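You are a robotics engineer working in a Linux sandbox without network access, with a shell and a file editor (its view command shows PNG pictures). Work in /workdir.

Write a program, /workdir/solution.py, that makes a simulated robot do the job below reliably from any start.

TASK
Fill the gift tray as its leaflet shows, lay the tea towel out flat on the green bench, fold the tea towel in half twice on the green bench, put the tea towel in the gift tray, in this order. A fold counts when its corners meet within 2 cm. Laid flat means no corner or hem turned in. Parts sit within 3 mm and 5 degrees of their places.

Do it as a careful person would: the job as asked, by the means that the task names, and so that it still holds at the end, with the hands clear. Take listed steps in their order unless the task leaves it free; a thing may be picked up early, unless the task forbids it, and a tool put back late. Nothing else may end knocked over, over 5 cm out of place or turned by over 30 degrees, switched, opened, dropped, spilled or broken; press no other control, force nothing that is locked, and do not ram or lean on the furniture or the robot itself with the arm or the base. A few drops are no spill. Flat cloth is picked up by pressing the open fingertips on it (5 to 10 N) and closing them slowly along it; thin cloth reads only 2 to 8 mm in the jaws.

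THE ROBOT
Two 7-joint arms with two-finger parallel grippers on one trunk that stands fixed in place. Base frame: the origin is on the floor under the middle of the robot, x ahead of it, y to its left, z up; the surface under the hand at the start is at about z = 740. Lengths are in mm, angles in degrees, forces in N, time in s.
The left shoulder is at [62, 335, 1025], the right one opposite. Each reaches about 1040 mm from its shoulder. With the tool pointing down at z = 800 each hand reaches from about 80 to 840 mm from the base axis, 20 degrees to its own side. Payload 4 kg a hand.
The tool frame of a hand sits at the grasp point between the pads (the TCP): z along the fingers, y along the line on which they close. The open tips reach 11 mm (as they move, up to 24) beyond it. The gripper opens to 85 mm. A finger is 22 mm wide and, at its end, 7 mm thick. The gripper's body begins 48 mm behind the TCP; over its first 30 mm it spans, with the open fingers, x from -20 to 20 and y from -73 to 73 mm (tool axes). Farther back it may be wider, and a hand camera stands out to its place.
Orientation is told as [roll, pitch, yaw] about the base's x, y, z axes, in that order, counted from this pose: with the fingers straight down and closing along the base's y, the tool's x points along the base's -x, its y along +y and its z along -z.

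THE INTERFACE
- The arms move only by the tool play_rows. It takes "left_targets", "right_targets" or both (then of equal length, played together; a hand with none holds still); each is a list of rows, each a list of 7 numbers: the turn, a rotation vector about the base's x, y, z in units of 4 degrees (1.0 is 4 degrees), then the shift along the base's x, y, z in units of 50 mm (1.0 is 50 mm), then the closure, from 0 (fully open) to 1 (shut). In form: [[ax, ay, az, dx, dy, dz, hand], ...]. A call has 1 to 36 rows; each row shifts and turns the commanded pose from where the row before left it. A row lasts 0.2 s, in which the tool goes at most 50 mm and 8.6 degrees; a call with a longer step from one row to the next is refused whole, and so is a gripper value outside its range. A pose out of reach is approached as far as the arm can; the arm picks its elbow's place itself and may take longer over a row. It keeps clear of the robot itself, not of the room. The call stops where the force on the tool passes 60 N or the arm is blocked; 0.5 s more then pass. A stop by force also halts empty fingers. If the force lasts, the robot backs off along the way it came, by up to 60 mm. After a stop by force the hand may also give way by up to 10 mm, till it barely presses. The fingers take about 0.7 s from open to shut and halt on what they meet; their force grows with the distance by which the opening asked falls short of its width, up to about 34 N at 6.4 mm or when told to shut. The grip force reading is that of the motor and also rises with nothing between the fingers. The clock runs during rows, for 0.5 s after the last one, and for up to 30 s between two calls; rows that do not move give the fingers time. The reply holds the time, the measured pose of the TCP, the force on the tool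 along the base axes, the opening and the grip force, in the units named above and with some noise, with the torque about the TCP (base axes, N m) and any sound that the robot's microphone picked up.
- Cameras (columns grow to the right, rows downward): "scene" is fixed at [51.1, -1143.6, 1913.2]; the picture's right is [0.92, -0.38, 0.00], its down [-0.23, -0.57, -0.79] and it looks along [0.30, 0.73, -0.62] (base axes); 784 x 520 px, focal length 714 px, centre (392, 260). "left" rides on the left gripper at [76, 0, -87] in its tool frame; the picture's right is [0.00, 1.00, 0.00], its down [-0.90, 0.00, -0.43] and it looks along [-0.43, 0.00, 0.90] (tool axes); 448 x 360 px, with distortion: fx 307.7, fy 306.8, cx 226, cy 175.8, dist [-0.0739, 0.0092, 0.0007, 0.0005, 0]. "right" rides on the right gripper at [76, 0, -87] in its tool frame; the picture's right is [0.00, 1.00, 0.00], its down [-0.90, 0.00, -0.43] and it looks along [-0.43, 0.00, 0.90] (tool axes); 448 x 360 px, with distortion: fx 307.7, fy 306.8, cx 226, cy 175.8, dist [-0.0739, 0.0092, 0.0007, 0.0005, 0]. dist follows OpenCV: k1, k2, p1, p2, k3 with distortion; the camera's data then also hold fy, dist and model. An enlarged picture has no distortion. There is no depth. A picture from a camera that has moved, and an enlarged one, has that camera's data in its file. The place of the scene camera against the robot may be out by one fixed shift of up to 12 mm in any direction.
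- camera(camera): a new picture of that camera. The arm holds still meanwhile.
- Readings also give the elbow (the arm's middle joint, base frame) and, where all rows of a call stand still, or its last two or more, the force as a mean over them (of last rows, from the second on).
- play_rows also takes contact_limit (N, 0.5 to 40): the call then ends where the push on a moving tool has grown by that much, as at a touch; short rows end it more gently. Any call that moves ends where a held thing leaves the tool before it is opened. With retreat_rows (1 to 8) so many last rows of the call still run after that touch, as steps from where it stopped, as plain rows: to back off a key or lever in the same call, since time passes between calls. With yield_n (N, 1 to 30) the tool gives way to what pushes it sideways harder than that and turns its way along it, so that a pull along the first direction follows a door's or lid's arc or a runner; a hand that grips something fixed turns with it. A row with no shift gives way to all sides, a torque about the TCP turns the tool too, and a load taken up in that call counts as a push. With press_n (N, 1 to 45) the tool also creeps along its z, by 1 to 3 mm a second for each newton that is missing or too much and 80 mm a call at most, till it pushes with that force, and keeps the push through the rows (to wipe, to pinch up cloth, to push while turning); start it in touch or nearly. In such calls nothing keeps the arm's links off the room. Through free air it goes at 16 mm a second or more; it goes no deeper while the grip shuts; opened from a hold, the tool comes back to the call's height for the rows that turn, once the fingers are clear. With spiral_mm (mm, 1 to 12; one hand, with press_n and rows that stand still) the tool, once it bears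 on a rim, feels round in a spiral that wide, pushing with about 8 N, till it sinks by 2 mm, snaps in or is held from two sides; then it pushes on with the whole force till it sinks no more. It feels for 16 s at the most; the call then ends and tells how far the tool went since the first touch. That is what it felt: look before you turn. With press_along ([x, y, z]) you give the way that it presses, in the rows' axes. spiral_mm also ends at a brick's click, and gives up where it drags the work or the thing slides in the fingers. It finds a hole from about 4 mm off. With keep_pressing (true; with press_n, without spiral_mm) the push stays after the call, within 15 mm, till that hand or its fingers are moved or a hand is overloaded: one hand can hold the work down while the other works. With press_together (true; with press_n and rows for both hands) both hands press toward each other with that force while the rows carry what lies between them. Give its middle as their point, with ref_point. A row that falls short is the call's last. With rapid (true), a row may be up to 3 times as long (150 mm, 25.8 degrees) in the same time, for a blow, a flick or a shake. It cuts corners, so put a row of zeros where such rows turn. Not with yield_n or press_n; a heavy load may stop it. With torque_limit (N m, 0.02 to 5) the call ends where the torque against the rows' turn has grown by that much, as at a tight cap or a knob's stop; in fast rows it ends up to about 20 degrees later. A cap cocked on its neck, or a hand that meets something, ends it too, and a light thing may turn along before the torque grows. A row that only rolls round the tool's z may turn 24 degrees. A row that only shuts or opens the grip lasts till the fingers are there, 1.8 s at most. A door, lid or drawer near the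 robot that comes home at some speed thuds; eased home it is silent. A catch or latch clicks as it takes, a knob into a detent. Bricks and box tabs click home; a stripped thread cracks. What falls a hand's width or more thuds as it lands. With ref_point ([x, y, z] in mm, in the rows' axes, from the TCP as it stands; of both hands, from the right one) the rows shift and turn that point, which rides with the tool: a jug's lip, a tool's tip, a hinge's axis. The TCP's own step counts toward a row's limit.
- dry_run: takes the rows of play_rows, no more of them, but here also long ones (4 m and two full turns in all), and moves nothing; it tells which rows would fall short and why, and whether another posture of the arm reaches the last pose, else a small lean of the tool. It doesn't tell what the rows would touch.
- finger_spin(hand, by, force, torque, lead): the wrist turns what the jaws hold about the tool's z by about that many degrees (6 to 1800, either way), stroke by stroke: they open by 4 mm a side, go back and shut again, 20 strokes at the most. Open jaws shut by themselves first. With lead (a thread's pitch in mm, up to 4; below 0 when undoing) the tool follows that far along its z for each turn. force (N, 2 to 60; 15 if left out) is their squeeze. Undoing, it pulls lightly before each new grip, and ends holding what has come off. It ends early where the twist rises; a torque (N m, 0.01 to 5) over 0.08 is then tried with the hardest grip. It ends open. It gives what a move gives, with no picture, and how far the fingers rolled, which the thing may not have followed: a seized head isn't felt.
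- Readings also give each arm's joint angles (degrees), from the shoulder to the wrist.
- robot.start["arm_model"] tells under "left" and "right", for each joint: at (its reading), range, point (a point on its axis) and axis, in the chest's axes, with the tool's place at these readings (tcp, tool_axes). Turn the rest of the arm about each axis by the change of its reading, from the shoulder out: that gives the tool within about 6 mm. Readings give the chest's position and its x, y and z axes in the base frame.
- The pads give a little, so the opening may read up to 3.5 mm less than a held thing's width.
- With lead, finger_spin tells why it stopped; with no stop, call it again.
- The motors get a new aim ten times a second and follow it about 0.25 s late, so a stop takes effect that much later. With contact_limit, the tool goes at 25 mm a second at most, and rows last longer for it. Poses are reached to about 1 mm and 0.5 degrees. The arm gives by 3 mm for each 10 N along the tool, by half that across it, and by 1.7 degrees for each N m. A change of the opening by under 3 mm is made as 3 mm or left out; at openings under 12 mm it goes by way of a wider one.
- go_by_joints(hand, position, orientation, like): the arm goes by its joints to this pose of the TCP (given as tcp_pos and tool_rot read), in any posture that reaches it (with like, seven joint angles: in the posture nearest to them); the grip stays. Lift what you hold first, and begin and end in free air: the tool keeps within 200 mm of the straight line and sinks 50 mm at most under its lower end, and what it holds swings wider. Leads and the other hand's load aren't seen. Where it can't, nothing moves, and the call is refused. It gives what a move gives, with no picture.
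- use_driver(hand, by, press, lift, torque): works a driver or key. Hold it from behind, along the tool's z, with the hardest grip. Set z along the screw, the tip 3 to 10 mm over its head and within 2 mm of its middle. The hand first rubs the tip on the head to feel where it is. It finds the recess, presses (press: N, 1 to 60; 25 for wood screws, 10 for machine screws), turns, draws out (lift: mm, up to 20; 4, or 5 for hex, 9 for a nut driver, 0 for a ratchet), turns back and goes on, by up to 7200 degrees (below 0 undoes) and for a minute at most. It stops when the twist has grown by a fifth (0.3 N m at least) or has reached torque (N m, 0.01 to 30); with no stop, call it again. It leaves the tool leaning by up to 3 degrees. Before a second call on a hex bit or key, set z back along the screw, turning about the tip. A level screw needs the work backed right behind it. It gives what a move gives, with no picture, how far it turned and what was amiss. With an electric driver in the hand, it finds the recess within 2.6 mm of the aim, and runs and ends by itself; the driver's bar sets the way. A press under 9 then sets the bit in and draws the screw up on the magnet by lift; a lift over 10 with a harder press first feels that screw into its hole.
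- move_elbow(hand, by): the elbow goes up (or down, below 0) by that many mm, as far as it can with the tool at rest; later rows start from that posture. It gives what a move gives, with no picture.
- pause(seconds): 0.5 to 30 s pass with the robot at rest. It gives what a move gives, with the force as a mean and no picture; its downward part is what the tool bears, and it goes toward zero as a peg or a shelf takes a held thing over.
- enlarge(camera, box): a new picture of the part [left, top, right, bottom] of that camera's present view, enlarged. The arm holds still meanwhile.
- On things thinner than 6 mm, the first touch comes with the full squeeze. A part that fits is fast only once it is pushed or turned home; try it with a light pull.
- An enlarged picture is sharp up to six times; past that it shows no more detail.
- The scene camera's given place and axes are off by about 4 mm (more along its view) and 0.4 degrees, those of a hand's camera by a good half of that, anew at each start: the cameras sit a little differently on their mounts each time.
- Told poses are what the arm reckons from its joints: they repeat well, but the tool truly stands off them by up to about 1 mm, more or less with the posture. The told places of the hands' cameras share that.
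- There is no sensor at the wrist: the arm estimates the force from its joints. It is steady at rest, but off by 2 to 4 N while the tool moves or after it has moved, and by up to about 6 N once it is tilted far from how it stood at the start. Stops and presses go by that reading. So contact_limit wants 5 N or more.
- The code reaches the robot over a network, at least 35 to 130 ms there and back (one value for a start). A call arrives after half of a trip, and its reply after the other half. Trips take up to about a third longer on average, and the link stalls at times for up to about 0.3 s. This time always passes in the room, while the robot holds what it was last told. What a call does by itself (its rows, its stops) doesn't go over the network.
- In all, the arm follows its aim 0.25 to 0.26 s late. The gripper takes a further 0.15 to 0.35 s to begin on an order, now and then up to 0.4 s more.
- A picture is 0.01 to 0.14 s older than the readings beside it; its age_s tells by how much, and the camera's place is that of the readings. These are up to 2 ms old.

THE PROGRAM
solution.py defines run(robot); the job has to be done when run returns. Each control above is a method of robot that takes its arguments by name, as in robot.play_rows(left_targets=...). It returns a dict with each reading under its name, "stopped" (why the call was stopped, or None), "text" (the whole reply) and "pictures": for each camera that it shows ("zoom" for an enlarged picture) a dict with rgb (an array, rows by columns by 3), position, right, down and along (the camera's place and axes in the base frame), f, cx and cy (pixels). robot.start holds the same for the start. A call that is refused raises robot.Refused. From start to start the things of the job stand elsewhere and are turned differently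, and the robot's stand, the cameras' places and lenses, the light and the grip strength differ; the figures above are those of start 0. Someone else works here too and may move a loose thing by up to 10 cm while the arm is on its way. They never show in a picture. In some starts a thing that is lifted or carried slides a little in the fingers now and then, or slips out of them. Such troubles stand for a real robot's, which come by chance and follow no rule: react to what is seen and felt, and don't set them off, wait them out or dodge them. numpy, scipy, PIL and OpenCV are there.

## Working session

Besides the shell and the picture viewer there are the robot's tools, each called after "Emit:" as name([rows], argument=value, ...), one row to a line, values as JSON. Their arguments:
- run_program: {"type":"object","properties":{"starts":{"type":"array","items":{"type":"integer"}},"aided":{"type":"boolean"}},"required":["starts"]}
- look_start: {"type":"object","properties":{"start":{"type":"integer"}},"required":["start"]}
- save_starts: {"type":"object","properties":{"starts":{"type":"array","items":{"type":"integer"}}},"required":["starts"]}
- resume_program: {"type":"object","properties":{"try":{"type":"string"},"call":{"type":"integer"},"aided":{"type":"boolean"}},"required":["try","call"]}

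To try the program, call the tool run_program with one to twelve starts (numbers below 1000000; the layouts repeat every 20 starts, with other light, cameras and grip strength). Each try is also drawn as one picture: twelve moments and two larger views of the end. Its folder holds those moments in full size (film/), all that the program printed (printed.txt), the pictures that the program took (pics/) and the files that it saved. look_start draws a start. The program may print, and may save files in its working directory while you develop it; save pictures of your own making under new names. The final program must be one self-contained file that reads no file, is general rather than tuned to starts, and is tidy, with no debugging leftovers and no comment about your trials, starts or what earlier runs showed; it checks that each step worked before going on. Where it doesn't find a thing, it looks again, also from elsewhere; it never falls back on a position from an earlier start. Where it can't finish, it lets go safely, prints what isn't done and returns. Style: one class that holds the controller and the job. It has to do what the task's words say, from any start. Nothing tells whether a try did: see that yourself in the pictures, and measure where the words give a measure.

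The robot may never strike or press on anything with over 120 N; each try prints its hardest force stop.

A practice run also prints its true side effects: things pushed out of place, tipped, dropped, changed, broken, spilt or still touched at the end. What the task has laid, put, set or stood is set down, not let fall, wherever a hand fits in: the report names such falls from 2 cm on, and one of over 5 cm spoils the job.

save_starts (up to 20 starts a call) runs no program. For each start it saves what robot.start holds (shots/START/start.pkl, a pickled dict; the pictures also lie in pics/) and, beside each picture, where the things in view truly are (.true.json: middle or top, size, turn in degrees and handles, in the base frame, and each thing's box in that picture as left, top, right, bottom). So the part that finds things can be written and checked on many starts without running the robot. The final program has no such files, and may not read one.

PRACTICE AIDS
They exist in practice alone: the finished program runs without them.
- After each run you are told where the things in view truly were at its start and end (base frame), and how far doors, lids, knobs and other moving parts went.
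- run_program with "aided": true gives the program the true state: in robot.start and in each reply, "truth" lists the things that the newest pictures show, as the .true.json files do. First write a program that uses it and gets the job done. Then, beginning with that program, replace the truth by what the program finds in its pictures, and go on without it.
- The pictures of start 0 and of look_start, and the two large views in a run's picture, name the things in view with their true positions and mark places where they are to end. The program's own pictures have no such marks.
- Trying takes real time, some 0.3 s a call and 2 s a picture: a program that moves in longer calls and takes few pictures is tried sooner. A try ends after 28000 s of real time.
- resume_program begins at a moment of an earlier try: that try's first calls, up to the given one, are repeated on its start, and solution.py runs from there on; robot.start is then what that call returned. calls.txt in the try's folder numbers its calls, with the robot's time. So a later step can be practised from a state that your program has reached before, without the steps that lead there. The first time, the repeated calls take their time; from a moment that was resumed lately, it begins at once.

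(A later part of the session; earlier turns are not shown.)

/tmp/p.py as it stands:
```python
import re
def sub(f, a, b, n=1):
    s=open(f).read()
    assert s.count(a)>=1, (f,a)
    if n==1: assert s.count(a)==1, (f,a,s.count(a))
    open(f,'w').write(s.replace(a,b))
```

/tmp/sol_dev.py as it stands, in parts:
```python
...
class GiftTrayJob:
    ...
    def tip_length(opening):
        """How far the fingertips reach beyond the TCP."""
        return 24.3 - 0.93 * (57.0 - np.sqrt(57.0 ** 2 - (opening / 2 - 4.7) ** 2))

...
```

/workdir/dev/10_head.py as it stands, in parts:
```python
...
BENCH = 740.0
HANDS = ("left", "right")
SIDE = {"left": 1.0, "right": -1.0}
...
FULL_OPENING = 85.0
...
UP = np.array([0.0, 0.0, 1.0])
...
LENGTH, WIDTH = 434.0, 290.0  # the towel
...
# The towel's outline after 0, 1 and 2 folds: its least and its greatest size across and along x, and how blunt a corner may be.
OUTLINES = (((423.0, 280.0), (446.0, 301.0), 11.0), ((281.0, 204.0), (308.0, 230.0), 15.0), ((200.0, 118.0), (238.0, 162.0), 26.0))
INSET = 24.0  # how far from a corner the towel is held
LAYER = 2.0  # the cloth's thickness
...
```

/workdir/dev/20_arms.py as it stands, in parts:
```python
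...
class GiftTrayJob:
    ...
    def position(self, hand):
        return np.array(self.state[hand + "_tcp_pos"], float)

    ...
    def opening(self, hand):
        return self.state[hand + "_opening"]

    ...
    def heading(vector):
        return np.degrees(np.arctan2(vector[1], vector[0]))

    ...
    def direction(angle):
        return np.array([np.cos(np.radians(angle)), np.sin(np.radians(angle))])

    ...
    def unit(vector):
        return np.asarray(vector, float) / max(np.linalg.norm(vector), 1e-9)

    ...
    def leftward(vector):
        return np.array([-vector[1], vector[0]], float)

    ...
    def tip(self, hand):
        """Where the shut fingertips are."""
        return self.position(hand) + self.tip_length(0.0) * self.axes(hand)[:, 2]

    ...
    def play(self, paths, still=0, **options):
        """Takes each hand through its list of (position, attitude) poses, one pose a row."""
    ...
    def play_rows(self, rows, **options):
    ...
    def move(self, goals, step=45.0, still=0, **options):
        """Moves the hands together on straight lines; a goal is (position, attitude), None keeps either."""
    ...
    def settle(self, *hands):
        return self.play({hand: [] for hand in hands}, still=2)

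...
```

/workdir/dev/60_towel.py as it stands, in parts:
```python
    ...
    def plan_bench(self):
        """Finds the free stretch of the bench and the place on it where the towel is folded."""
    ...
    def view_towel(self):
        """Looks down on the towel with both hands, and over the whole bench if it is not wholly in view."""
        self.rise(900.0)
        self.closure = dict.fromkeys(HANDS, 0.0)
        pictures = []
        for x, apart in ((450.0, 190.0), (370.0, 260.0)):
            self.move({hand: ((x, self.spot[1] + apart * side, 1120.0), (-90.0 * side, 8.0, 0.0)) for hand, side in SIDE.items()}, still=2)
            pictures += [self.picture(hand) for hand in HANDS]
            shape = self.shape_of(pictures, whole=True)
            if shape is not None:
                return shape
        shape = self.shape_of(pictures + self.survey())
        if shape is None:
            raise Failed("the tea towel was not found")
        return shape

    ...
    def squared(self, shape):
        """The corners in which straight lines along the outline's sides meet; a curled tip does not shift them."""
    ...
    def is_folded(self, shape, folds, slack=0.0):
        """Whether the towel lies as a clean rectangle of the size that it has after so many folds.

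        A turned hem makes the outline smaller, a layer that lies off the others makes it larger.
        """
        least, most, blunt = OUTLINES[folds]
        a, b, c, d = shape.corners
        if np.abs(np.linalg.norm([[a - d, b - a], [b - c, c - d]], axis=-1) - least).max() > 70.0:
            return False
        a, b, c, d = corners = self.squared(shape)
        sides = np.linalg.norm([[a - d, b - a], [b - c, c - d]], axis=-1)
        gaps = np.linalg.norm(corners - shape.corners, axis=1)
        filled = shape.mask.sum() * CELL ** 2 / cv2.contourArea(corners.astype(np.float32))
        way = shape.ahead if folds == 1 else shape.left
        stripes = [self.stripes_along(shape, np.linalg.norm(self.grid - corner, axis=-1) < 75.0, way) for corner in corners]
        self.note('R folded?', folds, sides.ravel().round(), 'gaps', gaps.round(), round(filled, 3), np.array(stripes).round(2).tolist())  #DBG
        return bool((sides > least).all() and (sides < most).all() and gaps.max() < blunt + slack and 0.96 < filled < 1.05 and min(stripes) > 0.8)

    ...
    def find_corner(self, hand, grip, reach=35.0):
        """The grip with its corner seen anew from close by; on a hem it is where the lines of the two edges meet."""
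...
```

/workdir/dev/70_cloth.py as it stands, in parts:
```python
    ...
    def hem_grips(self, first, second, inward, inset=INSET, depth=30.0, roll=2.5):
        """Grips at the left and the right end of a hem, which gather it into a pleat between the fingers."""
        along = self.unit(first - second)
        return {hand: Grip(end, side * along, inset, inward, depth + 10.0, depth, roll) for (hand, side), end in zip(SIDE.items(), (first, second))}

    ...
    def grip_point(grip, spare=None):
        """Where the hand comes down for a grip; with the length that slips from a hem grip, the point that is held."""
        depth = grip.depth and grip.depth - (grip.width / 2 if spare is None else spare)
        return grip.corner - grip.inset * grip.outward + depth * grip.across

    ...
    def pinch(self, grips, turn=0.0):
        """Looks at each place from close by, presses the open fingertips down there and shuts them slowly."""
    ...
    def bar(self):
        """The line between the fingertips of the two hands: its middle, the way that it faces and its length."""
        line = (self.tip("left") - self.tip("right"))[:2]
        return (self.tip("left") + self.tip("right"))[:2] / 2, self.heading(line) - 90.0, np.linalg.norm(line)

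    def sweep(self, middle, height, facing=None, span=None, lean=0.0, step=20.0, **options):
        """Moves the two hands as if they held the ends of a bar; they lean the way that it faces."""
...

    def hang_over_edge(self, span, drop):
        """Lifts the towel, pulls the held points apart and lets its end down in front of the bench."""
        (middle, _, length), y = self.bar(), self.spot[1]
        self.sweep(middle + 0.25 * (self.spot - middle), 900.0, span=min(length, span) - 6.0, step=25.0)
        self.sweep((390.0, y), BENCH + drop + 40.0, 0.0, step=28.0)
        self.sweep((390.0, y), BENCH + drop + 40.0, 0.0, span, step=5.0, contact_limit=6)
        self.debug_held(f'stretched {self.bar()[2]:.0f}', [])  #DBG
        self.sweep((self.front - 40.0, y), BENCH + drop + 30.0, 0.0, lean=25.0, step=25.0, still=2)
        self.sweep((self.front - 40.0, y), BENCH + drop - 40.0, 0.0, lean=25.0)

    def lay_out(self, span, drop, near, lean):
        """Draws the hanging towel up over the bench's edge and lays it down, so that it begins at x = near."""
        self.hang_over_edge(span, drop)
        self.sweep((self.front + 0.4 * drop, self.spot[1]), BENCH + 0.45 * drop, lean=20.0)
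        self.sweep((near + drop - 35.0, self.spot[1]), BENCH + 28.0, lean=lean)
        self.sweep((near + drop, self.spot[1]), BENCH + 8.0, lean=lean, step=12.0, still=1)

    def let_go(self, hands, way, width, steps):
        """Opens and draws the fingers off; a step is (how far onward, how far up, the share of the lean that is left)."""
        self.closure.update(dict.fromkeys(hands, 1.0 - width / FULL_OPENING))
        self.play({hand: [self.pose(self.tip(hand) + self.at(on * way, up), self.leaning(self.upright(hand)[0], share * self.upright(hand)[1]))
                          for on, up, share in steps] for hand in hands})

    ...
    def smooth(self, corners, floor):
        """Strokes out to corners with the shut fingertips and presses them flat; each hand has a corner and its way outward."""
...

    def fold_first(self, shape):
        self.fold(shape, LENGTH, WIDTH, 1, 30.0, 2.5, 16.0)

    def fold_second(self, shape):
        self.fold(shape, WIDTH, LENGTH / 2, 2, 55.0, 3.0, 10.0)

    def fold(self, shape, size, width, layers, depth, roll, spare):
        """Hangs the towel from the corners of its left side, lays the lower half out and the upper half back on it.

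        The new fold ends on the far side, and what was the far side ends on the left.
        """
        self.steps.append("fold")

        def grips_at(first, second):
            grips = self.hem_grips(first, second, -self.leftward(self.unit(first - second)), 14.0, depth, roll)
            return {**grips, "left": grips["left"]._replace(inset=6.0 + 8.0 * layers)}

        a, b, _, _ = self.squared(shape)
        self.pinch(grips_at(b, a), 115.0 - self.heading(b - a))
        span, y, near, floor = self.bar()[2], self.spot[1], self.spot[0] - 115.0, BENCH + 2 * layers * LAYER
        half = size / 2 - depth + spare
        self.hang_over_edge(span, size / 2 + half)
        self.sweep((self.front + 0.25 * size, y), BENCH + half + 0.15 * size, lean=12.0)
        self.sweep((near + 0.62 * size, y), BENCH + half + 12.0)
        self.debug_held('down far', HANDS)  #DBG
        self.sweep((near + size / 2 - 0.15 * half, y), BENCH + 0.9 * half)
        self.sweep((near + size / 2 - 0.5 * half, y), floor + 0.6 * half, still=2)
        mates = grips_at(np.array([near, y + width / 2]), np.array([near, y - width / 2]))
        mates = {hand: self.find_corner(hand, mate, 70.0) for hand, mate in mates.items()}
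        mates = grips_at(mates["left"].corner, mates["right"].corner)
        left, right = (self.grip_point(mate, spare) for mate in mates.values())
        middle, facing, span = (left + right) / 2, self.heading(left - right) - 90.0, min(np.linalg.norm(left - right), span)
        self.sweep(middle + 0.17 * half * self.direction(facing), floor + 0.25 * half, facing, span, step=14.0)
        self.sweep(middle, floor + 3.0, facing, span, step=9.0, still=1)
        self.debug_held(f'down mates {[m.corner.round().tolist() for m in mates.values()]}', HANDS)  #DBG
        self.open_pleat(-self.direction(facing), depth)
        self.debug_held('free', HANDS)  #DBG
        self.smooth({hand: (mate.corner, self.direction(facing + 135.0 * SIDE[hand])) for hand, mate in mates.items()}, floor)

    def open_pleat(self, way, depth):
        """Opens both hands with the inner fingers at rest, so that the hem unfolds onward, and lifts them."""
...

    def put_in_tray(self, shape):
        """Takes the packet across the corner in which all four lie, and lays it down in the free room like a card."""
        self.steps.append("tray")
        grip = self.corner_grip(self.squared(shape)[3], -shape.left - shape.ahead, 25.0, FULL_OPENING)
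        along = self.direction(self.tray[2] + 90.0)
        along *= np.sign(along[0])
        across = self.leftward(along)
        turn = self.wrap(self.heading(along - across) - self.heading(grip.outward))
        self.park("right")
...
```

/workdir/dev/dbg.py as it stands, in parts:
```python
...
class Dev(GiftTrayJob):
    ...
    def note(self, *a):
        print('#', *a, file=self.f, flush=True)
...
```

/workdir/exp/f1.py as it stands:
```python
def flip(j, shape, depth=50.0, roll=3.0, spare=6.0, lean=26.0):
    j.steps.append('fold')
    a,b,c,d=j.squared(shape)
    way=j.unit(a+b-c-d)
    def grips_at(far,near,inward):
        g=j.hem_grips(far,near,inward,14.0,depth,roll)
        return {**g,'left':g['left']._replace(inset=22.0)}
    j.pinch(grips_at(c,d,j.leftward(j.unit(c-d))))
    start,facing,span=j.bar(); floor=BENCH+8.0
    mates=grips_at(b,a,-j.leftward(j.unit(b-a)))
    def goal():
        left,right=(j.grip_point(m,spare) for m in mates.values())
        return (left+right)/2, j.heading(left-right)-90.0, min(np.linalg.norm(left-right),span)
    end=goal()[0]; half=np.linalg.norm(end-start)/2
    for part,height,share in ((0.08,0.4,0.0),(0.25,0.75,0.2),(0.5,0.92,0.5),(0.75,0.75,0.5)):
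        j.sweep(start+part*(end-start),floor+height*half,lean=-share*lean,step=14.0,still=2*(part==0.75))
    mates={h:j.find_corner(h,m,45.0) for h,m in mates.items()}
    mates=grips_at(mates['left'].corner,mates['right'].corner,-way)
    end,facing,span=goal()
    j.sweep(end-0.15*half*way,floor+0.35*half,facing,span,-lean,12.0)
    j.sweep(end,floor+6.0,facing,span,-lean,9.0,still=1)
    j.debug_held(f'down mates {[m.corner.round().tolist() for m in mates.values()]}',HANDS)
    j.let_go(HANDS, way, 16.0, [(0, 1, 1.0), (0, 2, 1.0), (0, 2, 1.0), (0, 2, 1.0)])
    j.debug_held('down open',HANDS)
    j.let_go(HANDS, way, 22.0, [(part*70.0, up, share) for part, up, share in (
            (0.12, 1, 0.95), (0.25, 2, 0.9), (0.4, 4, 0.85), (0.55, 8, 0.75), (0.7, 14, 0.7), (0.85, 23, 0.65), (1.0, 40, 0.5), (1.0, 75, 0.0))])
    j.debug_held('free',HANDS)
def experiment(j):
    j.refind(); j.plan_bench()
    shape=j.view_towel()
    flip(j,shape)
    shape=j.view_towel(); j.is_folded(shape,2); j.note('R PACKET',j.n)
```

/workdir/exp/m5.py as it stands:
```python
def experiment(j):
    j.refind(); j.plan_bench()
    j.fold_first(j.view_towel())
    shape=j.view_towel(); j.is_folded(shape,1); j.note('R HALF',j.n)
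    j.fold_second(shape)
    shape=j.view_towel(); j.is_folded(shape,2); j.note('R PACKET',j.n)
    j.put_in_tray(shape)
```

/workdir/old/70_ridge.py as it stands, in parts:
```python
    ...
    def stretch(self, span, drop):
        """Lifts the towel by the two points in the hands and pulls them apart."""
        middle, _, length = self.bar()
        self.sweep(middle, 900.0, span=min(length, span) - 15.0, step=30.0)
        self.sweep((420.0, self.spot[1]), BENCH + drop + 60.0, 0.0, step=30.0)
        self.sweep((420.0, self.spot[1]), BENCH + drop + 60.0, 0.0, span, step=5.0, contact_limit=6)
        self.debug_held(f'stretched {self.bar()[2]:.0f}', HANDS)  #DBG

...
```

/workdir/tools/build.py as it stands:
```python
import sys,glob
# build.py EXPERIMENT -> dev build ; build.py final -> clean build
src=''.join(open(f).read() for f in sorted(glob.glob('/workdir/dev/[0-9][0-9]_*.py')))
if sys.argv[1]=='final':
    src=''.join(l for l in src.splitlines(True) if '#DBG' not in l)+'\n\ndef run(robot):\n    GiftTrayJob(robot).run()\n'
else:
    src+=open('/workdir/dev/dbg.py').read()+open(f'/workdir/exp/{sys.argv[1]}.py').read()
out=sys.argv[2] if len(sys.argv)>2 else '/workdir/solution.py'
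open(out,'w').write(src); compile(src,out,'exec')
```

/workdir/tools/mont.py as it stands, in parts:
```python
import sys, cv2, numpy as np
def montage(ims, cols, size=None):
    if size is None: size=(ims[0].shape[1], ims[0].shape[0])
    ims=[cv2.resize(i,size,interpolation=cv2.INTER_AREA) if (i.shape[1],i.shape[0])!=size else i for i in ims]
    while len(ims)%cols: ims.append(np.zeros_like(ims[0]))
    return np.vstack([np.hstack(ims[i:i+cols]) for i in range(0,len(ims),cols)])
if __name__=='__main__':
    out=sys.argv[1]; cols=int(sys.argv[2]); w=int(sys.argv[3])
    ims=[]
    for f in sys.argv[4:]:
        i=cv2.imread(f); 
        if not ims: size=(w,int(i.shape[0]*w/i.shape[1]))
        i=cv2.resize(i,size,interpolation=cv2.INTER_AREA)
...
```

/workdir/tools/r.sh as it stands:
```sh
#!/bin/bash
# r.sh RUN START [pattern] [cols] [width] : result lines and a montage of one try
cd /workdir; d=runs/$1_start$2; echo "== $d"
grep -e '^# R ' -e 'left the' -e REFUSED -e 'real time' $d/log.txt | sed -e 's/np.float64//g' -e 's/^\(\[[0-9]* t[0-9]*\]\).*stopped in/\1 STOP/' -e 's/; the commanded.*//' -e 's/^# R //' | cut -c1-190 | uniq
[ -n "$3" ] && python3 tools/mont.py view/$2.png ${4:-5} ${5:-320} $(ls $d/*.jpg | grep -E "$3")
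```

View /workdir/view/7.png

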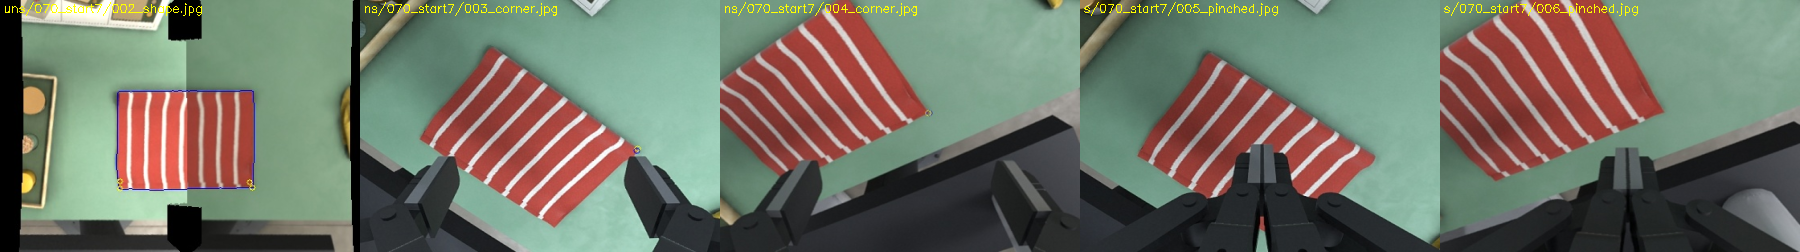

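```bash
cd /workdir && sed -n '/zone/,$p' runs/070_start7/log.txt | cut -c1-520 | head -16
```

```text
# R zone [-468.  144.] [ 454. -135.] 654.0
[13 t485]  L p[450.0 54.8 1119.1] a[-90 8 0] F[3.2 -1.1 0.5] o85.2 g0.0 j3=36 j7=-116 ey=160 R p[451.2 -325.2 1119.6] a[90 8 0] F[-0.2 -1.3 2.5] o85.2 g0.2 j3=26 j7=-92 ey=-297 
# saved 002_shape
# R view TRUE [[314,-275,744],[315,11,750],[300,12,745],[302,-282,743]] open 0.52 top 758 d [286,294,14,16,287,293]
[16 t488]  L p[469.6 -125.4 1034.7] a[-141 17 -2] F[1.9 0.3 0.9] o85.2 g0.1 j3=27 j7=-86 ey=47 R p[373.1 -289.6 1031.7] a[142 4 -2] F[0.6 -0.6 -0.2] o85.2 g0.0 j3=19 j7=-47 ey=-336 left hand out of reach, approached as far as the arm can: row 7 (row 7: the arm would meet the other arm; short by 7.0 mm and 2.0 degrees)
[17 t488]  L p[469.1 -127.7 1032.1] a[-142 17 -2] F[0.8 0.3 -0.2] o85.2 g0.0 j3=26 j7=-86 ey=46 R p[364.5 -284.6 1004.6] a[148 3 -2] F[-1.4 -0.1 1.0] o85.2 g0.1 j3=19 j7=-40 ey=-334 left hand out of reach, approached as far as the arm can: row 1 (row 1: the arm would meet the other arm; short by 33.0 mm and 6.0 degrees)
# saved 003_corner
# corner [ 514.3 -284.7] [ 518.3 -282.2] true minus seen [[-204.0, 7.0, 4.0], [-216.0, 0.0, 3.0]]
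# saved 004_corner
# corner [ 303.5 -282.5] [ 303.2 -281.4] true minus seen [[-1.0, -1.0, 3.0], [11.0, 6.0, 4.0]]
[20 t491]  L p[470.4 -136.1 1017.1] a[-144 18 -2] F[2.5 -0.4 0.7] o60.4 g0.1 j3=26 j7=-84 ey=41 R p[360.6 -283.6 987.4] a[151 2 -2] F[-1.9 -0.3 0.7] o60.4 g0.2 j3=-16 j7=-38 ey=-337 left hand out of reach, approached as far as the arm can: row 1 (row 1: the arm would meet the other arm; short by 6.0 mm and 1.0 degrees)
[21 t492]  L p[471.3 -138.5 1011.8] a[-145 18 -2] F[2.2 0.8 1.6] o60.4 g0.0 j3=26 j7=-84 ey=40 R p[358.1 -282.6 977.5] a[152 2 -2] F[0.3 -0.1 0.9] o60.4 g0.1 j3=-17 j7=-38 ey=-338 left hand out of reach, approached as far as the arm can: row 1 (row 1: the arm would meet the other arm; short by 6.0 mm and 1.0 degrees)
[22 t493] {'press_n': 8, 'press_along': [0.0, 0.0, -1.0]} L p[471.1 -137.8 1004.0] a[-145 18 -2] F[0.0 0.3 0.2] o60.4 g0.0 j3=26 j7=-84 ey=39 R p[358.7 -282.8 968.9] a[152 2 -2] F[-2.2 0.2 2.5] o60.4 g0.0 j3=-16 j7=-38 ey=-338 
[23 t496] {'press_n': 8, 'press_along': [0.0, 0.0, -1.0]} L p[471.0 -114.2 996.4] a[-145 18 -2] F[3.3 0.3 -0.5] o0.0 g17.7 j3=26 j7=-83 ey=54 R p[358.4 -258.4 962.5] a[152 2 -2] F[-0.5 0.0 0.9] o0.0 g19.8 j3=-19 j7=-44 ey=-338 
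# saved 005_pinched
# saved 006_pinched
```

```bash
cd /workdir && python3 - <<'E'
exec(open('/tmp/p.py').read())
f='dev/70_cloth.py'
sub(f,'''def hang_over_edge(self, span, drop):''','''def hang_over_edge(self, span, drop, y):''')
sub(f,'''(middle, _, length), y = self.bar(), self.spot[1]''','''middle, _, length = self.bar()''')
sub(f,'''        self.hang_over_edge(span, drop)
''','''        self.hang_over_edge(span, drop, self.spot[1])
''')
sub(f,'''span, y, near, floor = self.bar()[2], self.spot[1], self.spot[0] - 115.0, BENCH + 2 * layers * LAYER''','''span, y, near, floor = self.bar()[2], min(self.zone[1] - WIDTH / 2 - 45.0, -20.0), self.spot[0] - 115.0, BENCH + 2 * layers * LAYER''')
sub(f,'''self.hang_over_edge(span, size / 2 + half)''','''self.hang_over_edge(span, size / 2 + half, y)''')
sub('exp/f1.py','''    shape=j.view_towel()
    flip(j,shape)''','''    j.fold_first(j.view_towel())
    j.move({h:(j.position(h)+(-10,0,30),None) for h in HANDS},still=2); j.debug_held('free look',HANDS)
    j.spot[1]=-45.0
    shape=j.view_towel(); j.is_folded(shape,1); j.note('R HALF',j.n)
    flip(j,shape)''')
E
python3 tools/build.py f1
```

```text
(no output)
```

Emit:
resume_program(try="015_start7", call=294, aided=true)

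```text
start 7: the program ran to its end; ended at 475 s after 85 calls; force stops 0; side effects: gift towel is still touched; picture: runs/071_start7/film.png
truly, at the start (base frame, mm): gift tray middle [419.0, 304.0, 755.0], turned -96.0 degrees; candle tin middle [538.0, 96.0, 761.0], turned -69.0 degrees; match jar middle [608.0, 135.0, 769.0], turned -74.0 degrees; beeswax votive middle [452.0, 69.0, 765.0], turned 117.0 degrees; tin lid middle [286.0, 15.0, 746.0], turned -87.0 degrees; jar cork middle [370.0, 39.0, 751.0], turned 32.0 degrees; tea towel middle [380.0, -123.0, 761.0], its own corners [[476.0, -21.0, 751.0], [485.0, -76.0, 746.0], [312.0, -248.0, 741.0], [407.0, -42.0, 762.0]], 21% lying open; green bench top [588.0, -244.0, 740.0], turned -90.0 degrees; gift tray top [422.0, 342.0, 744.0], turned -96.0 degrees; gift tray leaflet middle [761.0, 136.0, 873.0], turned -94.0 degrees
truly, at the end (base frame, mm): gift tray middle [419.0, 304.0, 755.0], turned -96.0 degrees; beeswax votive middle [325.0, 217.0, 773.0], turned 117.0 degrees; tin lid middle [491.0, 201.0, 787.0], turned -87.0 degrees; tea towel middle [421.0, 28.0, 746.0], its own corners [[321.0, 61.0, 759.0], [323.0, 97.0, 753.0], [313.0, 96.0, 747.0], [323.0, 66.0, 768.0]], 26% lying open; green bench top [588.0, -244.0, 740.0], turned -90.0 degrees; gift tray leaflet middle [761.0, 136.0, 873.0], turned -94.0 degrees
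CRASH ply = getattr(self.robot, control)(**arguments)
           ~~~~~~~~~~~~^^
Refused: row 8 steps farther than a row can; nothing moved
```

```bash
cd /workdir; tools/r.sh 071 7 'shape|pinched|down|free|corner|packet' 6 300; grep -c 'out of reach' runs/071_start7/log.txt
```

```text
== runs/071_start7
zone [-468.  144.] [ 454. -135.] 654.0
view TRUE [[301,116,741],[584,106,747],[586,-319,741],[297,-315,741]] open 0.98 top 750 d [283,289,431,425,520,510]
pinched 27 [1.9, 1.9] [[572, 94, 741], [315, 99, 741]] TRUE [[299,99,741],[569,95,755],[592,-309,741],[302,-309,741]] open 0.95 top 757 d [270,290,408,405,502,484]
stretched 256 31 [] [] TRUE [[389,-191,1199],[390,84,1214],[415,98,783],[373,-184,779]] open 0.07 top 1214 d [275,285,420,432,507,511]
down far 37 [1.9, 1.9] [[608, 82, 955], [608, -175, 954]] TRUE [[608,-191,955],[608,85,969],[325,102,747],[324,-188,751]] open 0.66 top 969 d [276,290,350,360,457,450]
down mates [[322.0, 106.0], [324.0, -189.0]] 45 [1.9, 1.9] [[336, 86, 747], [337, -169, 747]] TRUE [[337,-186,748],[336,88,761],[312,95,747],[324,-190,743]] open 0.51 top 761 d [274,285,14,2
free 49 [40.8, 40.4] [[317, 86, 810], [319, -170, 810]] TRUE [[323,-187,743],[325,99,756],[310,99,747],[322,-191,742]] open 0.51 top 756 d [286,290,4,17,286,290]
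free look 57 [0.0, 0.0] [[317, 101, 831], [319, -184, 831]] TRUE [[323,-187,743],[322,100,753],[311,99,747],[322,-191,741]] open 0.51 top 754 d [287,290,5,13,286,291]
view TRUE [[323,-187,743],[322,100,753],[311,99,747],[322,-191,741]] open 0.51 top 754 d [287,290,5,13,286,291]
folded? 1 [293. 215. 299. 210.] gaps [3. 3. 2. 0.] 1.015 [0.98, 0.98, 1.0, 0.99]
HALF 61
pinched 71 [6.8, 3.1] [[513, -147, 742], [334, -146, 742]] TRUE [[327,-147,746],[325,98,752],[314,97,747],[328,-147,750]] open 0.44 top 764 d [245,244,4,12,244,245]
down mates [[528.0, 107.0], [313.0, 101.0]] 81 [6.5, 3.1] [[508, 62, 753], [329, 58, 754]] TRUE [[323,58,757],[323,97,753],[313,96,747],[324,60,762]] open 0.26 top 774 d [39,41,5,12,41,38]
down open 84 [16.3, 16.1] [[508, 62, 756], [329, 58, 756]] TRUE [[321,61,759],[323,97,753],[313,96,747],[323,66,768]] open 0.26 top 777 d [37,38,10,12,38,34]
# REFUSED play_rows row 8 steps farther than a row can; nothing moved
# real time 354
0
```

View /workdir/view/7.png

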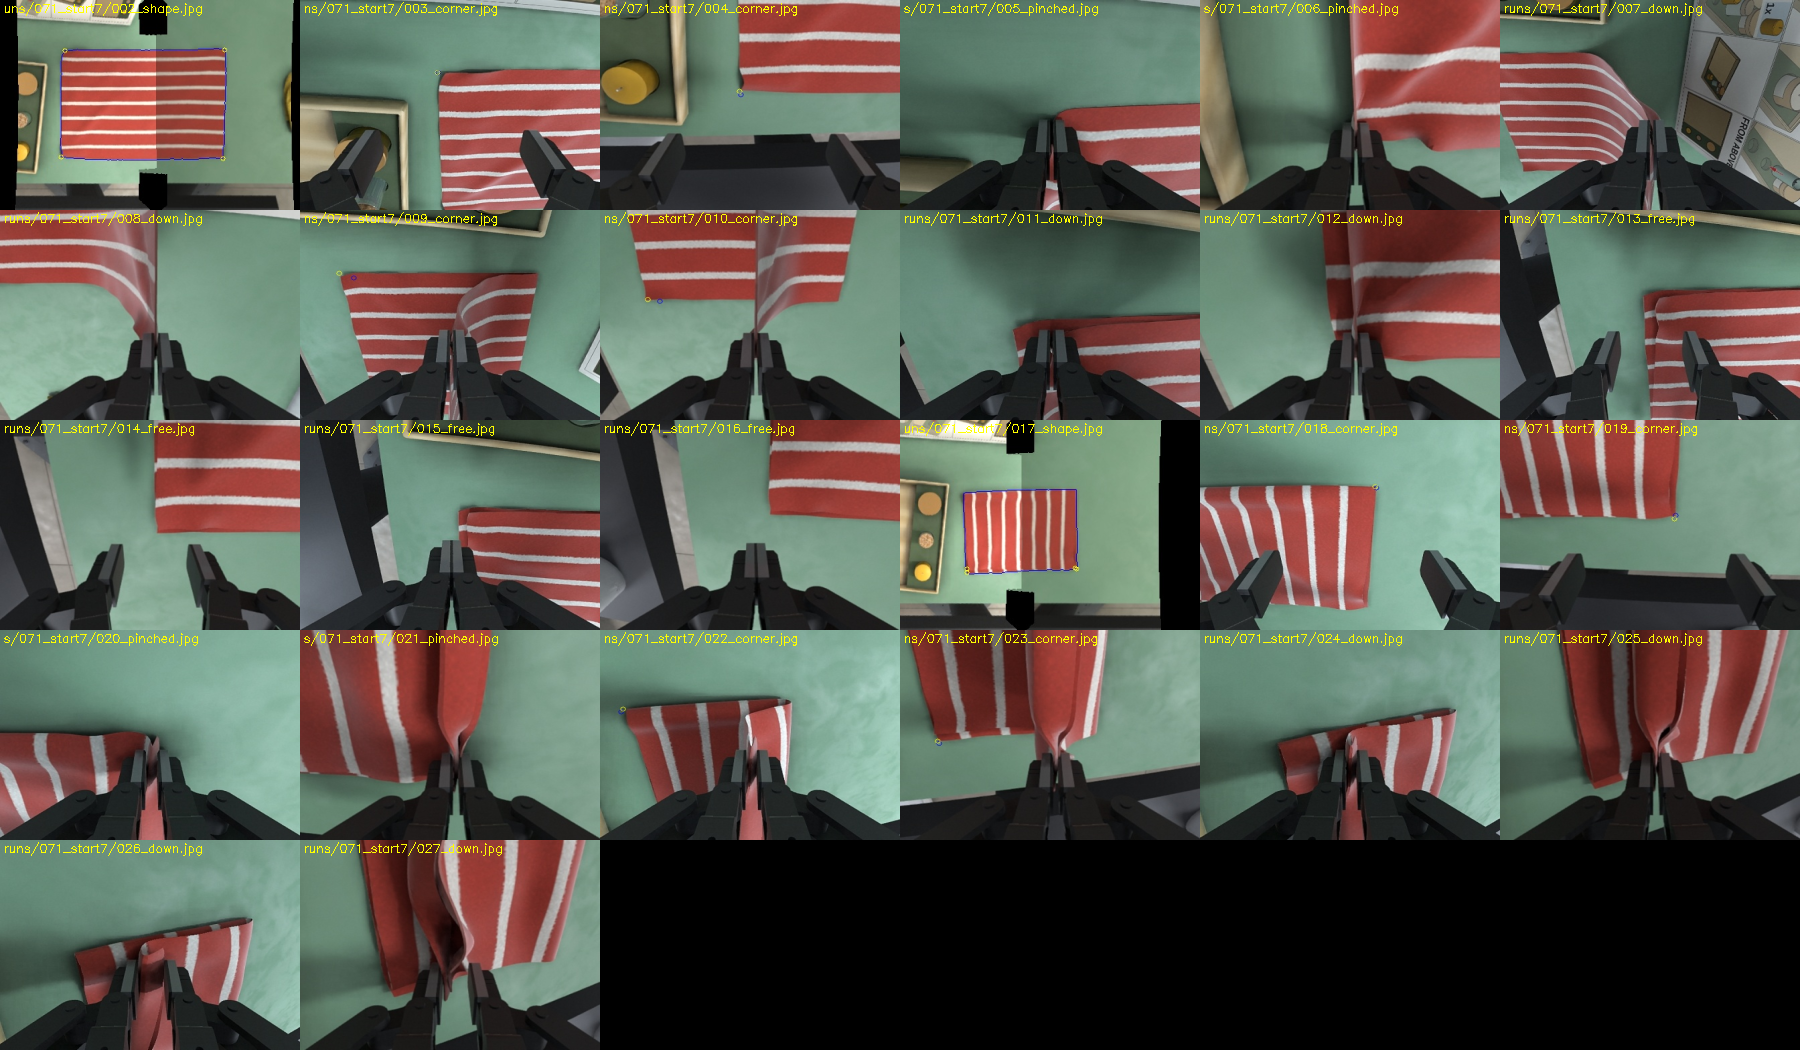

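```bash
cd /workdir && python3 - <<'E'
exec(open('/tmp/p.py').read())
sub('exp/f1.py','(1.0, 75, 0.0)','(1.0, 60, 0.3), (1.0, 80, 0.1)')
sub('exp/f1.py','''    j.fold_first(j.view_towel())
    j.move({h:(j.position(h)+(-10,0,30),None) for h in HANDS},still=2); j.debug_held('free look',HANDS)
''','')
E
python3 tools/build.py f1; grep -n camera runs/071_start7/calls.txt | sed -n '/^35[0-9]/p'
```

```text
350:350 445.4 s camera
351:351 445.4 s camera
354:354 452.1 s camera
355:355 452.2 s camera
358:358 457.9 s camera
359:359 458.0 s camera
```

Emit:
resume_program(try="071_start7", call=355, aided=true)

```text
start 7: the program ran to its end; ended at 507 s after 46 calls; force stops 0; side effects: none; picture: runs/072_start7/film.png
truly, at the start (base frame, mm): gift tray middle [419.0, 304.0, 755.0], turned -96.0 degrees; candle tin middle [538.0, 96.0, 761.0], turned -69.0 degrees; match jar middle [608.0, 135.0, 769.0], turned -74.0 degrees; beeswax votive middle [452.0, 69.0, 765.0], turned 117.0 degrees; tin lid middle [286.0, 15.0, 746.0], turned -87.0 degrees; jar cork middle [370.0, 39.0, 751.0], turned 32.0 degrees; tea towel middle [380.0, -123.0, 761.0], its own corners [[476.0, -21.0, 751.0], [485.0, -76.0, 746.0], [312.0, -248.0, 741.0], [407.0, -42.0, 762.0]], 21% lying open; green bench top [588.0, -244.0, 740.0], turned -90.0 degrees; gift tray top [422.0, 342.0, 744.0], turned -96.0 degrees; gift tray leaflet middle [761.0, 136.0, 873.0], turned -94.0 degrees
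truly, at the end (base frame, mm): gift tray middle [419.0, 304.0, 755.0], turned -96.0 degrees; candle tin middle [491.0, 201.0, 769.0], turned -69.0 degrees; match jar middle [406.0, 209.0, 777.0], turned -74.0 degrees; beeswax votive middle [325.0, 217.0, 773.0], turned 117.0 degrees; tin lid middle [491.0, 201.0, 787.0], turned -87.0 degrees; jar cork middle [406.0, 209.0, 808.0], turned 32.0 degrees; tea towel middle [421.0, 31.0, 745.0], its own corners [[321.0, 72.0, 758.0], [325.0, 98.0, 752.0], [314.0, 97.0, 746.0], [320.0, 80.0, 764.0]], 26% lying open; green bench top [588.0, -244.0, 740.0], turned -90.0 degrees; gift tray leaflet middle [761.0, 136.0, 873.0], turned -94.0 degrees
```

```bash
cd /workdir; tools/r.sh 072 7 'shape|pinched|down|free|packet' 4 400; grep -c 'out of reach' runs/072_start7/log.txt
```

```text
== runs/072_start7
zone [-468.  144.] [ 454. -135.] 654.0
view TRUE [[323,-187,743],[322,100,753],[311,99,747],[322,-191,741]] open 0.51 top 754 d [287,290,5,13,286,291]
folded? 1 [295. 214. 299. 210.] gaps [4. 2. 2. 1.] 1.015 [0.98, 0.98, 0.99, 0.99]
HALF 16
pinched 26 [6.8, 3.1] [[514, -148, 742], [334, -147, 742]] TRUE [[327,-148,746],[326,98,753],[316,98,747],[328,-148,751]] open 0.44 top 763 d [246,246,5,12,246,246]
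down mates [[530.0, 105.0], [314.0, 102.0]] 36 [6.5, 3.1] [[509, 61, 753], [329, 59, 755]] TRUE [[323,60,757],[325,98,753],[314,97,747],[324,62,763]] open 0.26 top 773 d [38,40,6,13,39,37]
down open 39 [16.3, 16.1] [[509, 61, 756], [329, 59, 757]] TRUE [[325,59,763],[325,99,753],[314,97,747],[328,68,773]] open 0.26 top 774 d [41,41,14,13,43,37]
free 42 [22.3, 22.1] [[506, 131, 836], [326, 129, 837]] TRUE [[321,72,758],[325,98,752],[314,97,746],[320,80,764]] open 0.26 top 772 d [27,25,10,13,29,22]
view TRUE [[321,72,758],[325,98,752],[314,97,746],[320,80,764]] open 0.26 top 772 d [27,25,10,13,29,22]
PACKET 46
# real time 158
0
```

View /workdir/view/7.png

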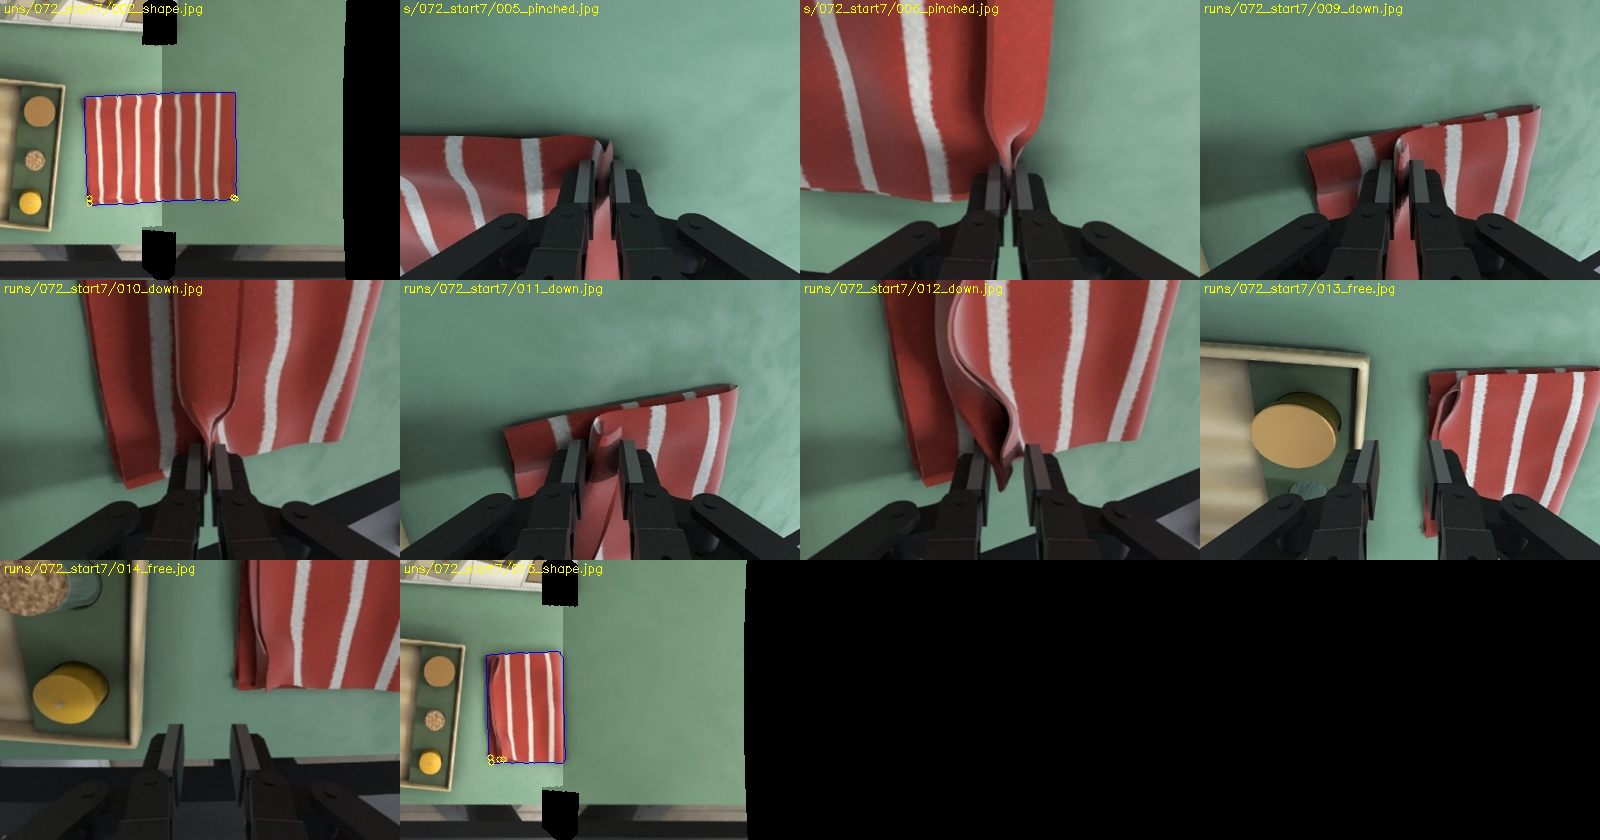

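```bash
cd /workdir && python3 - <<'E'
exec(open('/tmp/p.py').read())
f='dev/70_cloth.py'
s=open(f).read()
a=s.index('    def fold_first(self, shape):'); b=s.index('    def put_in_tray(self, shape):')
new='''    def fold_first(self, shape):
        """Hangs the towel from its left hem, lays the lower half out away from the robot and the upper half back on it."""
        self.steps.append("fold")
        a, b, _, _ = self.squared(shape)
        self.pinch(self.side_grips(b, a, -1.0, 1), 115.0 - self.heading(b - a))
        span, half = self.bar()[2], LENGTH / 2 - 14.0
        near, y = self.spot[0] - 115.0, min(self.zone[1] - WIDTH / 2 - 45.0, -20.0)
        self.hang_over_edge(span, LENGTH / 2 + half, y)
        self.sweep((self.front + 0.25 * LENGTH, y), BENCH + half + 0.15 * LENGTH, lean=12.0)
        self.sweep((near + 0.6 * LENGTH, y), BENCH + half + 12.0)
        self.sweep((near + LENGTH / 2 - 0.15 * half, y), BENCH + 0.9 * half)
        self.sweep((near + LENGTH / 2 - 0.5 * half, y), BENCH + 0.6 * half, still=2)
        self.meet(np.array([near, y + WIDTH / 2]), np.array([near, y - WIDTH / 2]), 1, 0.0)
        self.open_pleat(-self.direction(self.bar()[1]), 30.0)
        self.debug_held('free', HANDS)  #DBG
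        self.smooth({hand: (self.tip(hand)[:2] + (5.0, 14.0 * side), self.unit((-1.0, side))) for hand, side in SIDE.items()}, BENCH + 2 * LAYER)

    def fold_second(self, shape):
        """Takes both layers of the right side and turns them over on to the left side."""
        self.steps.append("fold")
        a, b, c, d = self.squared(shape)
        self.pinch(self.side_grips(c, d, 1.0, 2))
        start = self.bar()[0]
        way = a + b - 2 * start
        way *= 0.5 - 18.0 / np.linalg.norm(way / 2)
        for part, height, lean in ((0.08, 0.2, 0.0), (0.25, 0.38, -5.0), (0.5, 0.46, -13.0), (0.72, 0.38, -13.0)):
            self.sweep(start + part * way, BENCH + 8.0 + height * np.linalg.norm(way), lean=lean, step=14.0)
        self.settle(*HANDS)
        self.meet(b, a, 2, -26.0)
        way = -self.direction(self.bar()[1])
        self.let_go(HANDS, way, 16.0, [(0, 1, 1.0), (0, 2, 1.0), (0, 2, 1.0), (0, 2, 1.0)])
        self.let_go(HANDS, way, 22.0, [(8, 1, 0.85), (16, 1, 0.65), (24, 1, 0.45), (32, 1, 0.25), (40, 0, 0.1)])
        self.debug_held('down stroked', HANDS)  #DBG
        self.play({hand: [] for hand in HANDS}, still=4, press_n=8, press_along=[0.0, 0.0, -1.0])
        self.debug_held('down pressed', HANDS)  #DBG
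        self.move({hand: (self.position(hand) + 60.0 * UP, None) for hand in HANDS}, step=20.0)
        self.debug_held('free', HANDS)  #DBG

    def side_grips(self, first, second, side, layers):
        """Grips for the ends of a side, with the cloth to the left (1) or the right (-1) of the way from the second to the first."""
        grips = self.hem_grips(first, second, side * self.leftward(self.unit(first - second)), 14.0, 10.0 + 20.0 * layers, 2.0 + 0.5 * layers)
        return {**grips, "left": grips["left"]._replace(inset=6.0 + 8.0 * layers)}

    def meet(self, first, second, layers, lean):
        """Brings the held side down on the side that lies on the bench, whose corners are sought anew on the way."""
        span, floor = self.bar()[2], BENCH + 4 * layers * LAYER - 1.0
        for reach, inside, height in ((70.0, 35.0, 45.0), (25.0, 0.0, 0.0)):
            first, second = (self.find_corner(hand, mate, reach).corner for hand, mate in self.side_grips(first, second, -1.0, layers).items())
            left, right = (self.grip_point(mate, 15.0) for mate in self.side_grips(first, second, -1.0, layers).values())
            facing = self.heading(left - right) - 90.0
            self.sweep((left + right) / 2 + inside / layers * self.direction(facing), floor + height, facing,
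                       min(np.linalg.norm(left - right), span), lean, 11.0, still=2)
        self.debug_held(f'down mates {first.round()} {second.round()}', HANDS)  #DBG

    def open_pleat(self, way, depth):
        """Opens both hands with the inner fingers at rest, so that the hem unfolds onward, and lifts them."""
        start = min(self.opening(hand) for hand in HANDS)
        widths = np.linspace(start, depth + 10.0, 7)
        rows = [[0.0, 0.0, 0.0, *(more / 2 * way / 50.0), (self.tip_length(width) - self.tip_length(width - more)) / 50.0, 1.0 - width / FULL_OPENING]
                for more, width in zip(np.diff(widths), widths[1:])]
        self.closure.update(dict.fromkeys(HANDS, rows[-1][-1]))
        self.play_rows(dict.fromkeys(HANDS, rows[:1] + [[0.0] * 6 + rows[0][-1:]] + rows[1:]))
        self.move({hand: (self.position(hand) + 65.0 * UP, None) for hand in HANDS}, step=22.0)

'''
open(f,'w').write(s[:a]+new+s[b:])
sub('dev/60_towel.py','''        for x, apart in ((450.0, 190.0), (370.0, 260.0)):
            self.move({hand: ((x, self.spot[1] + apart * side''','''        for x, apart in ((450.0, 190.0), (370.0, 260.0)):
            self.move({hand: ((x, self.spot[1] + 70.0 * (self.steps[-1:] == ["fold"]) + apart * side''')
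sub('dev/60_towel.py','way = shape.ahead if folds == 1 else shape.left','way = shape.ahead if folds else shape.left')
sub('dev/10_head.py','((200.0, 118.0), (238.0, 162.0), 26.0))','((125.0, 200.0), (165.0, 238.0), 26.0))')
E
cat > exp/m6.py <<'E'
def experiment(j):
    j.refind(); j.plan_bench(); j.steps.append('fold')
    shape=j.view_towel(); j.is_folded(shape,1); j.note('R HALF',j.n)
    j.fold_second(shape)
    shape=j.view_towel(); j.is_folded(shape,2); j.note('R PACKET',j.n)
E
python3 tools/build.py m6
```

```text
(no output)
```

Emit:
resume_program(try="071_start7", call=355, aided=true)

```text
start 7: the program ran to its end; ended at 511 s after 53 calls; force stops 0; side effects: none; picture: runs/073_start7/film.png
truly, at the start (base frame, mm): gift tray middle [419.0, 304.0, 755.0], turned -96.0 degrees; candle tin middle [538.0, 96.0, 761.0], turned -69.0 degrees; match jar middle [608.0, 135.0, 769.0], turned -74.0 degrees; beeswax votive middle [452.0, 69.0, 765.0], turned 117.0 degrees; tin lid middle [286.0, 15.0, 746.0], turned -87.0 degrees; jar cork middle [370.0, 39.0, 751.0], turned 32.0 degrees; tea towel middle [380.0, -123.0, 761.0], its own corners [[476.0, -21.0, 751.0], [485.0, -76.0, 746.0], [312.0, -248.0, 741.0], [407.0, -42.0, 762.0]], 21% lying open; green bench top [588.0, -244.0, 740.0], turned -90.0 degrees; gift tray top [422.0, 342.0, 744.0], turned -96.0 degrees; gift tray leaflet middle [761.0, 136.0, 873.0], turned -94.0 degrees
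truly, at the end (base frame, mm): gift tray middle [419.0, 304.0, 755.0], turned -96.0 degrees; candle tin middle [491.0, 201.0, 769.0], turned -69.0 degrees; match jar middle [406.0, 209.0, 777.0], turned -74.0 degrees; beeswax votive middle [325.0, 217.0, 773.0], turned 117.0 degrees; tin lid middle [491.0, 201.0, 787.0], turned -87.0 degrees; jar cork middle [406.0, 209.0, 808.0], turned 32.0 degrees; tea towel middle [419.0, 29.0, 745.0], its own corners [[314.0, 100.0, 756.0], [323.0, 98.0, 749.0], [313.0, 96.0, 741.0], [315.0, 77.0, 747.0]], 26% lying open; green bench top [588.0, -244.0, 740.0], turned -90.0 degrees; gift tray leaflet middle [761.0, 136.0, 873.0], turned -94.0 degrees
```

```bash
cd /workdir; tools/r.sh 073 7 'shape|down|free|packet|corner' 5 360; grep -c 'out of reach' runs/073_start7/log.txt
```

```text
== runs/073_start7
zone [-468.  144.] [ 454. -135.] 654.0
view TRUE [[323,-187,743],[322,100,753],[311,99,747],[322,-191,741]] open 0.51 top 754 d [287,290,5,13,286,291]
folded? 1 [294. 215. 299. 210.] gaps [3. 3. 2. 1.] 1.014 [0.98, 0.98, 0.99, 0.99]
HALF 16
pinched 26 [6.8, 6.5] [[514, -148, 741], [335, -146, 742]] TRUE [[324,-149,747],[325,96,753],[314,95,748],[328,-148,746]] open 0.44 top 760 d [245,243,4,12,244,244]
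down mates [528. 102.] [312.  98.] 39 [6.5, 2.9] [[506, 67, 755], [328, 63, 755]] TRUE [[318,64,760],[324,96,753],[314,96,747],[322,64,759]] open 0.25 top 774 d [33,35,4,12,35,33]
down stroked 43 [22.3, 22.1] [[506, 107, 757], [327, 103, 758]] TRUE [[314,96,761],[322,98,748],[313,96,743],[314,76,746]] open 0.26 top 762 d [15,20,25,10,18,23]
down pressed 46 [22.3, 22.1] [[506, 107, 745], [327, 103, 747]] TRUE [[315,102,752],[323,98,748],[313,96,741],[315,77,747]] open 0.26 top 762 d [10,20,25,12,13,22]
free 49 [22.3, 22.1] [[506, 107, 806], [327, 103, 807]] TRUE [[314,100,756],[323,98,749],[313,96,741],[315,77,747]] open 0.26 top 766 d [12,20,25,13,16,23]
view TRUE [[314,100,756],[323,98,749],[313,96,741],[315,77,747]] open 0.26 top 766 d [12,20,25,13,16,23]
folded? 2 [151. 213. 153. 216.] gaps [5. 6. 2. 1.] 1.018 [0.93, 0.95, 0.99, 1.0]
PACKET 53
# real time 231
0
```

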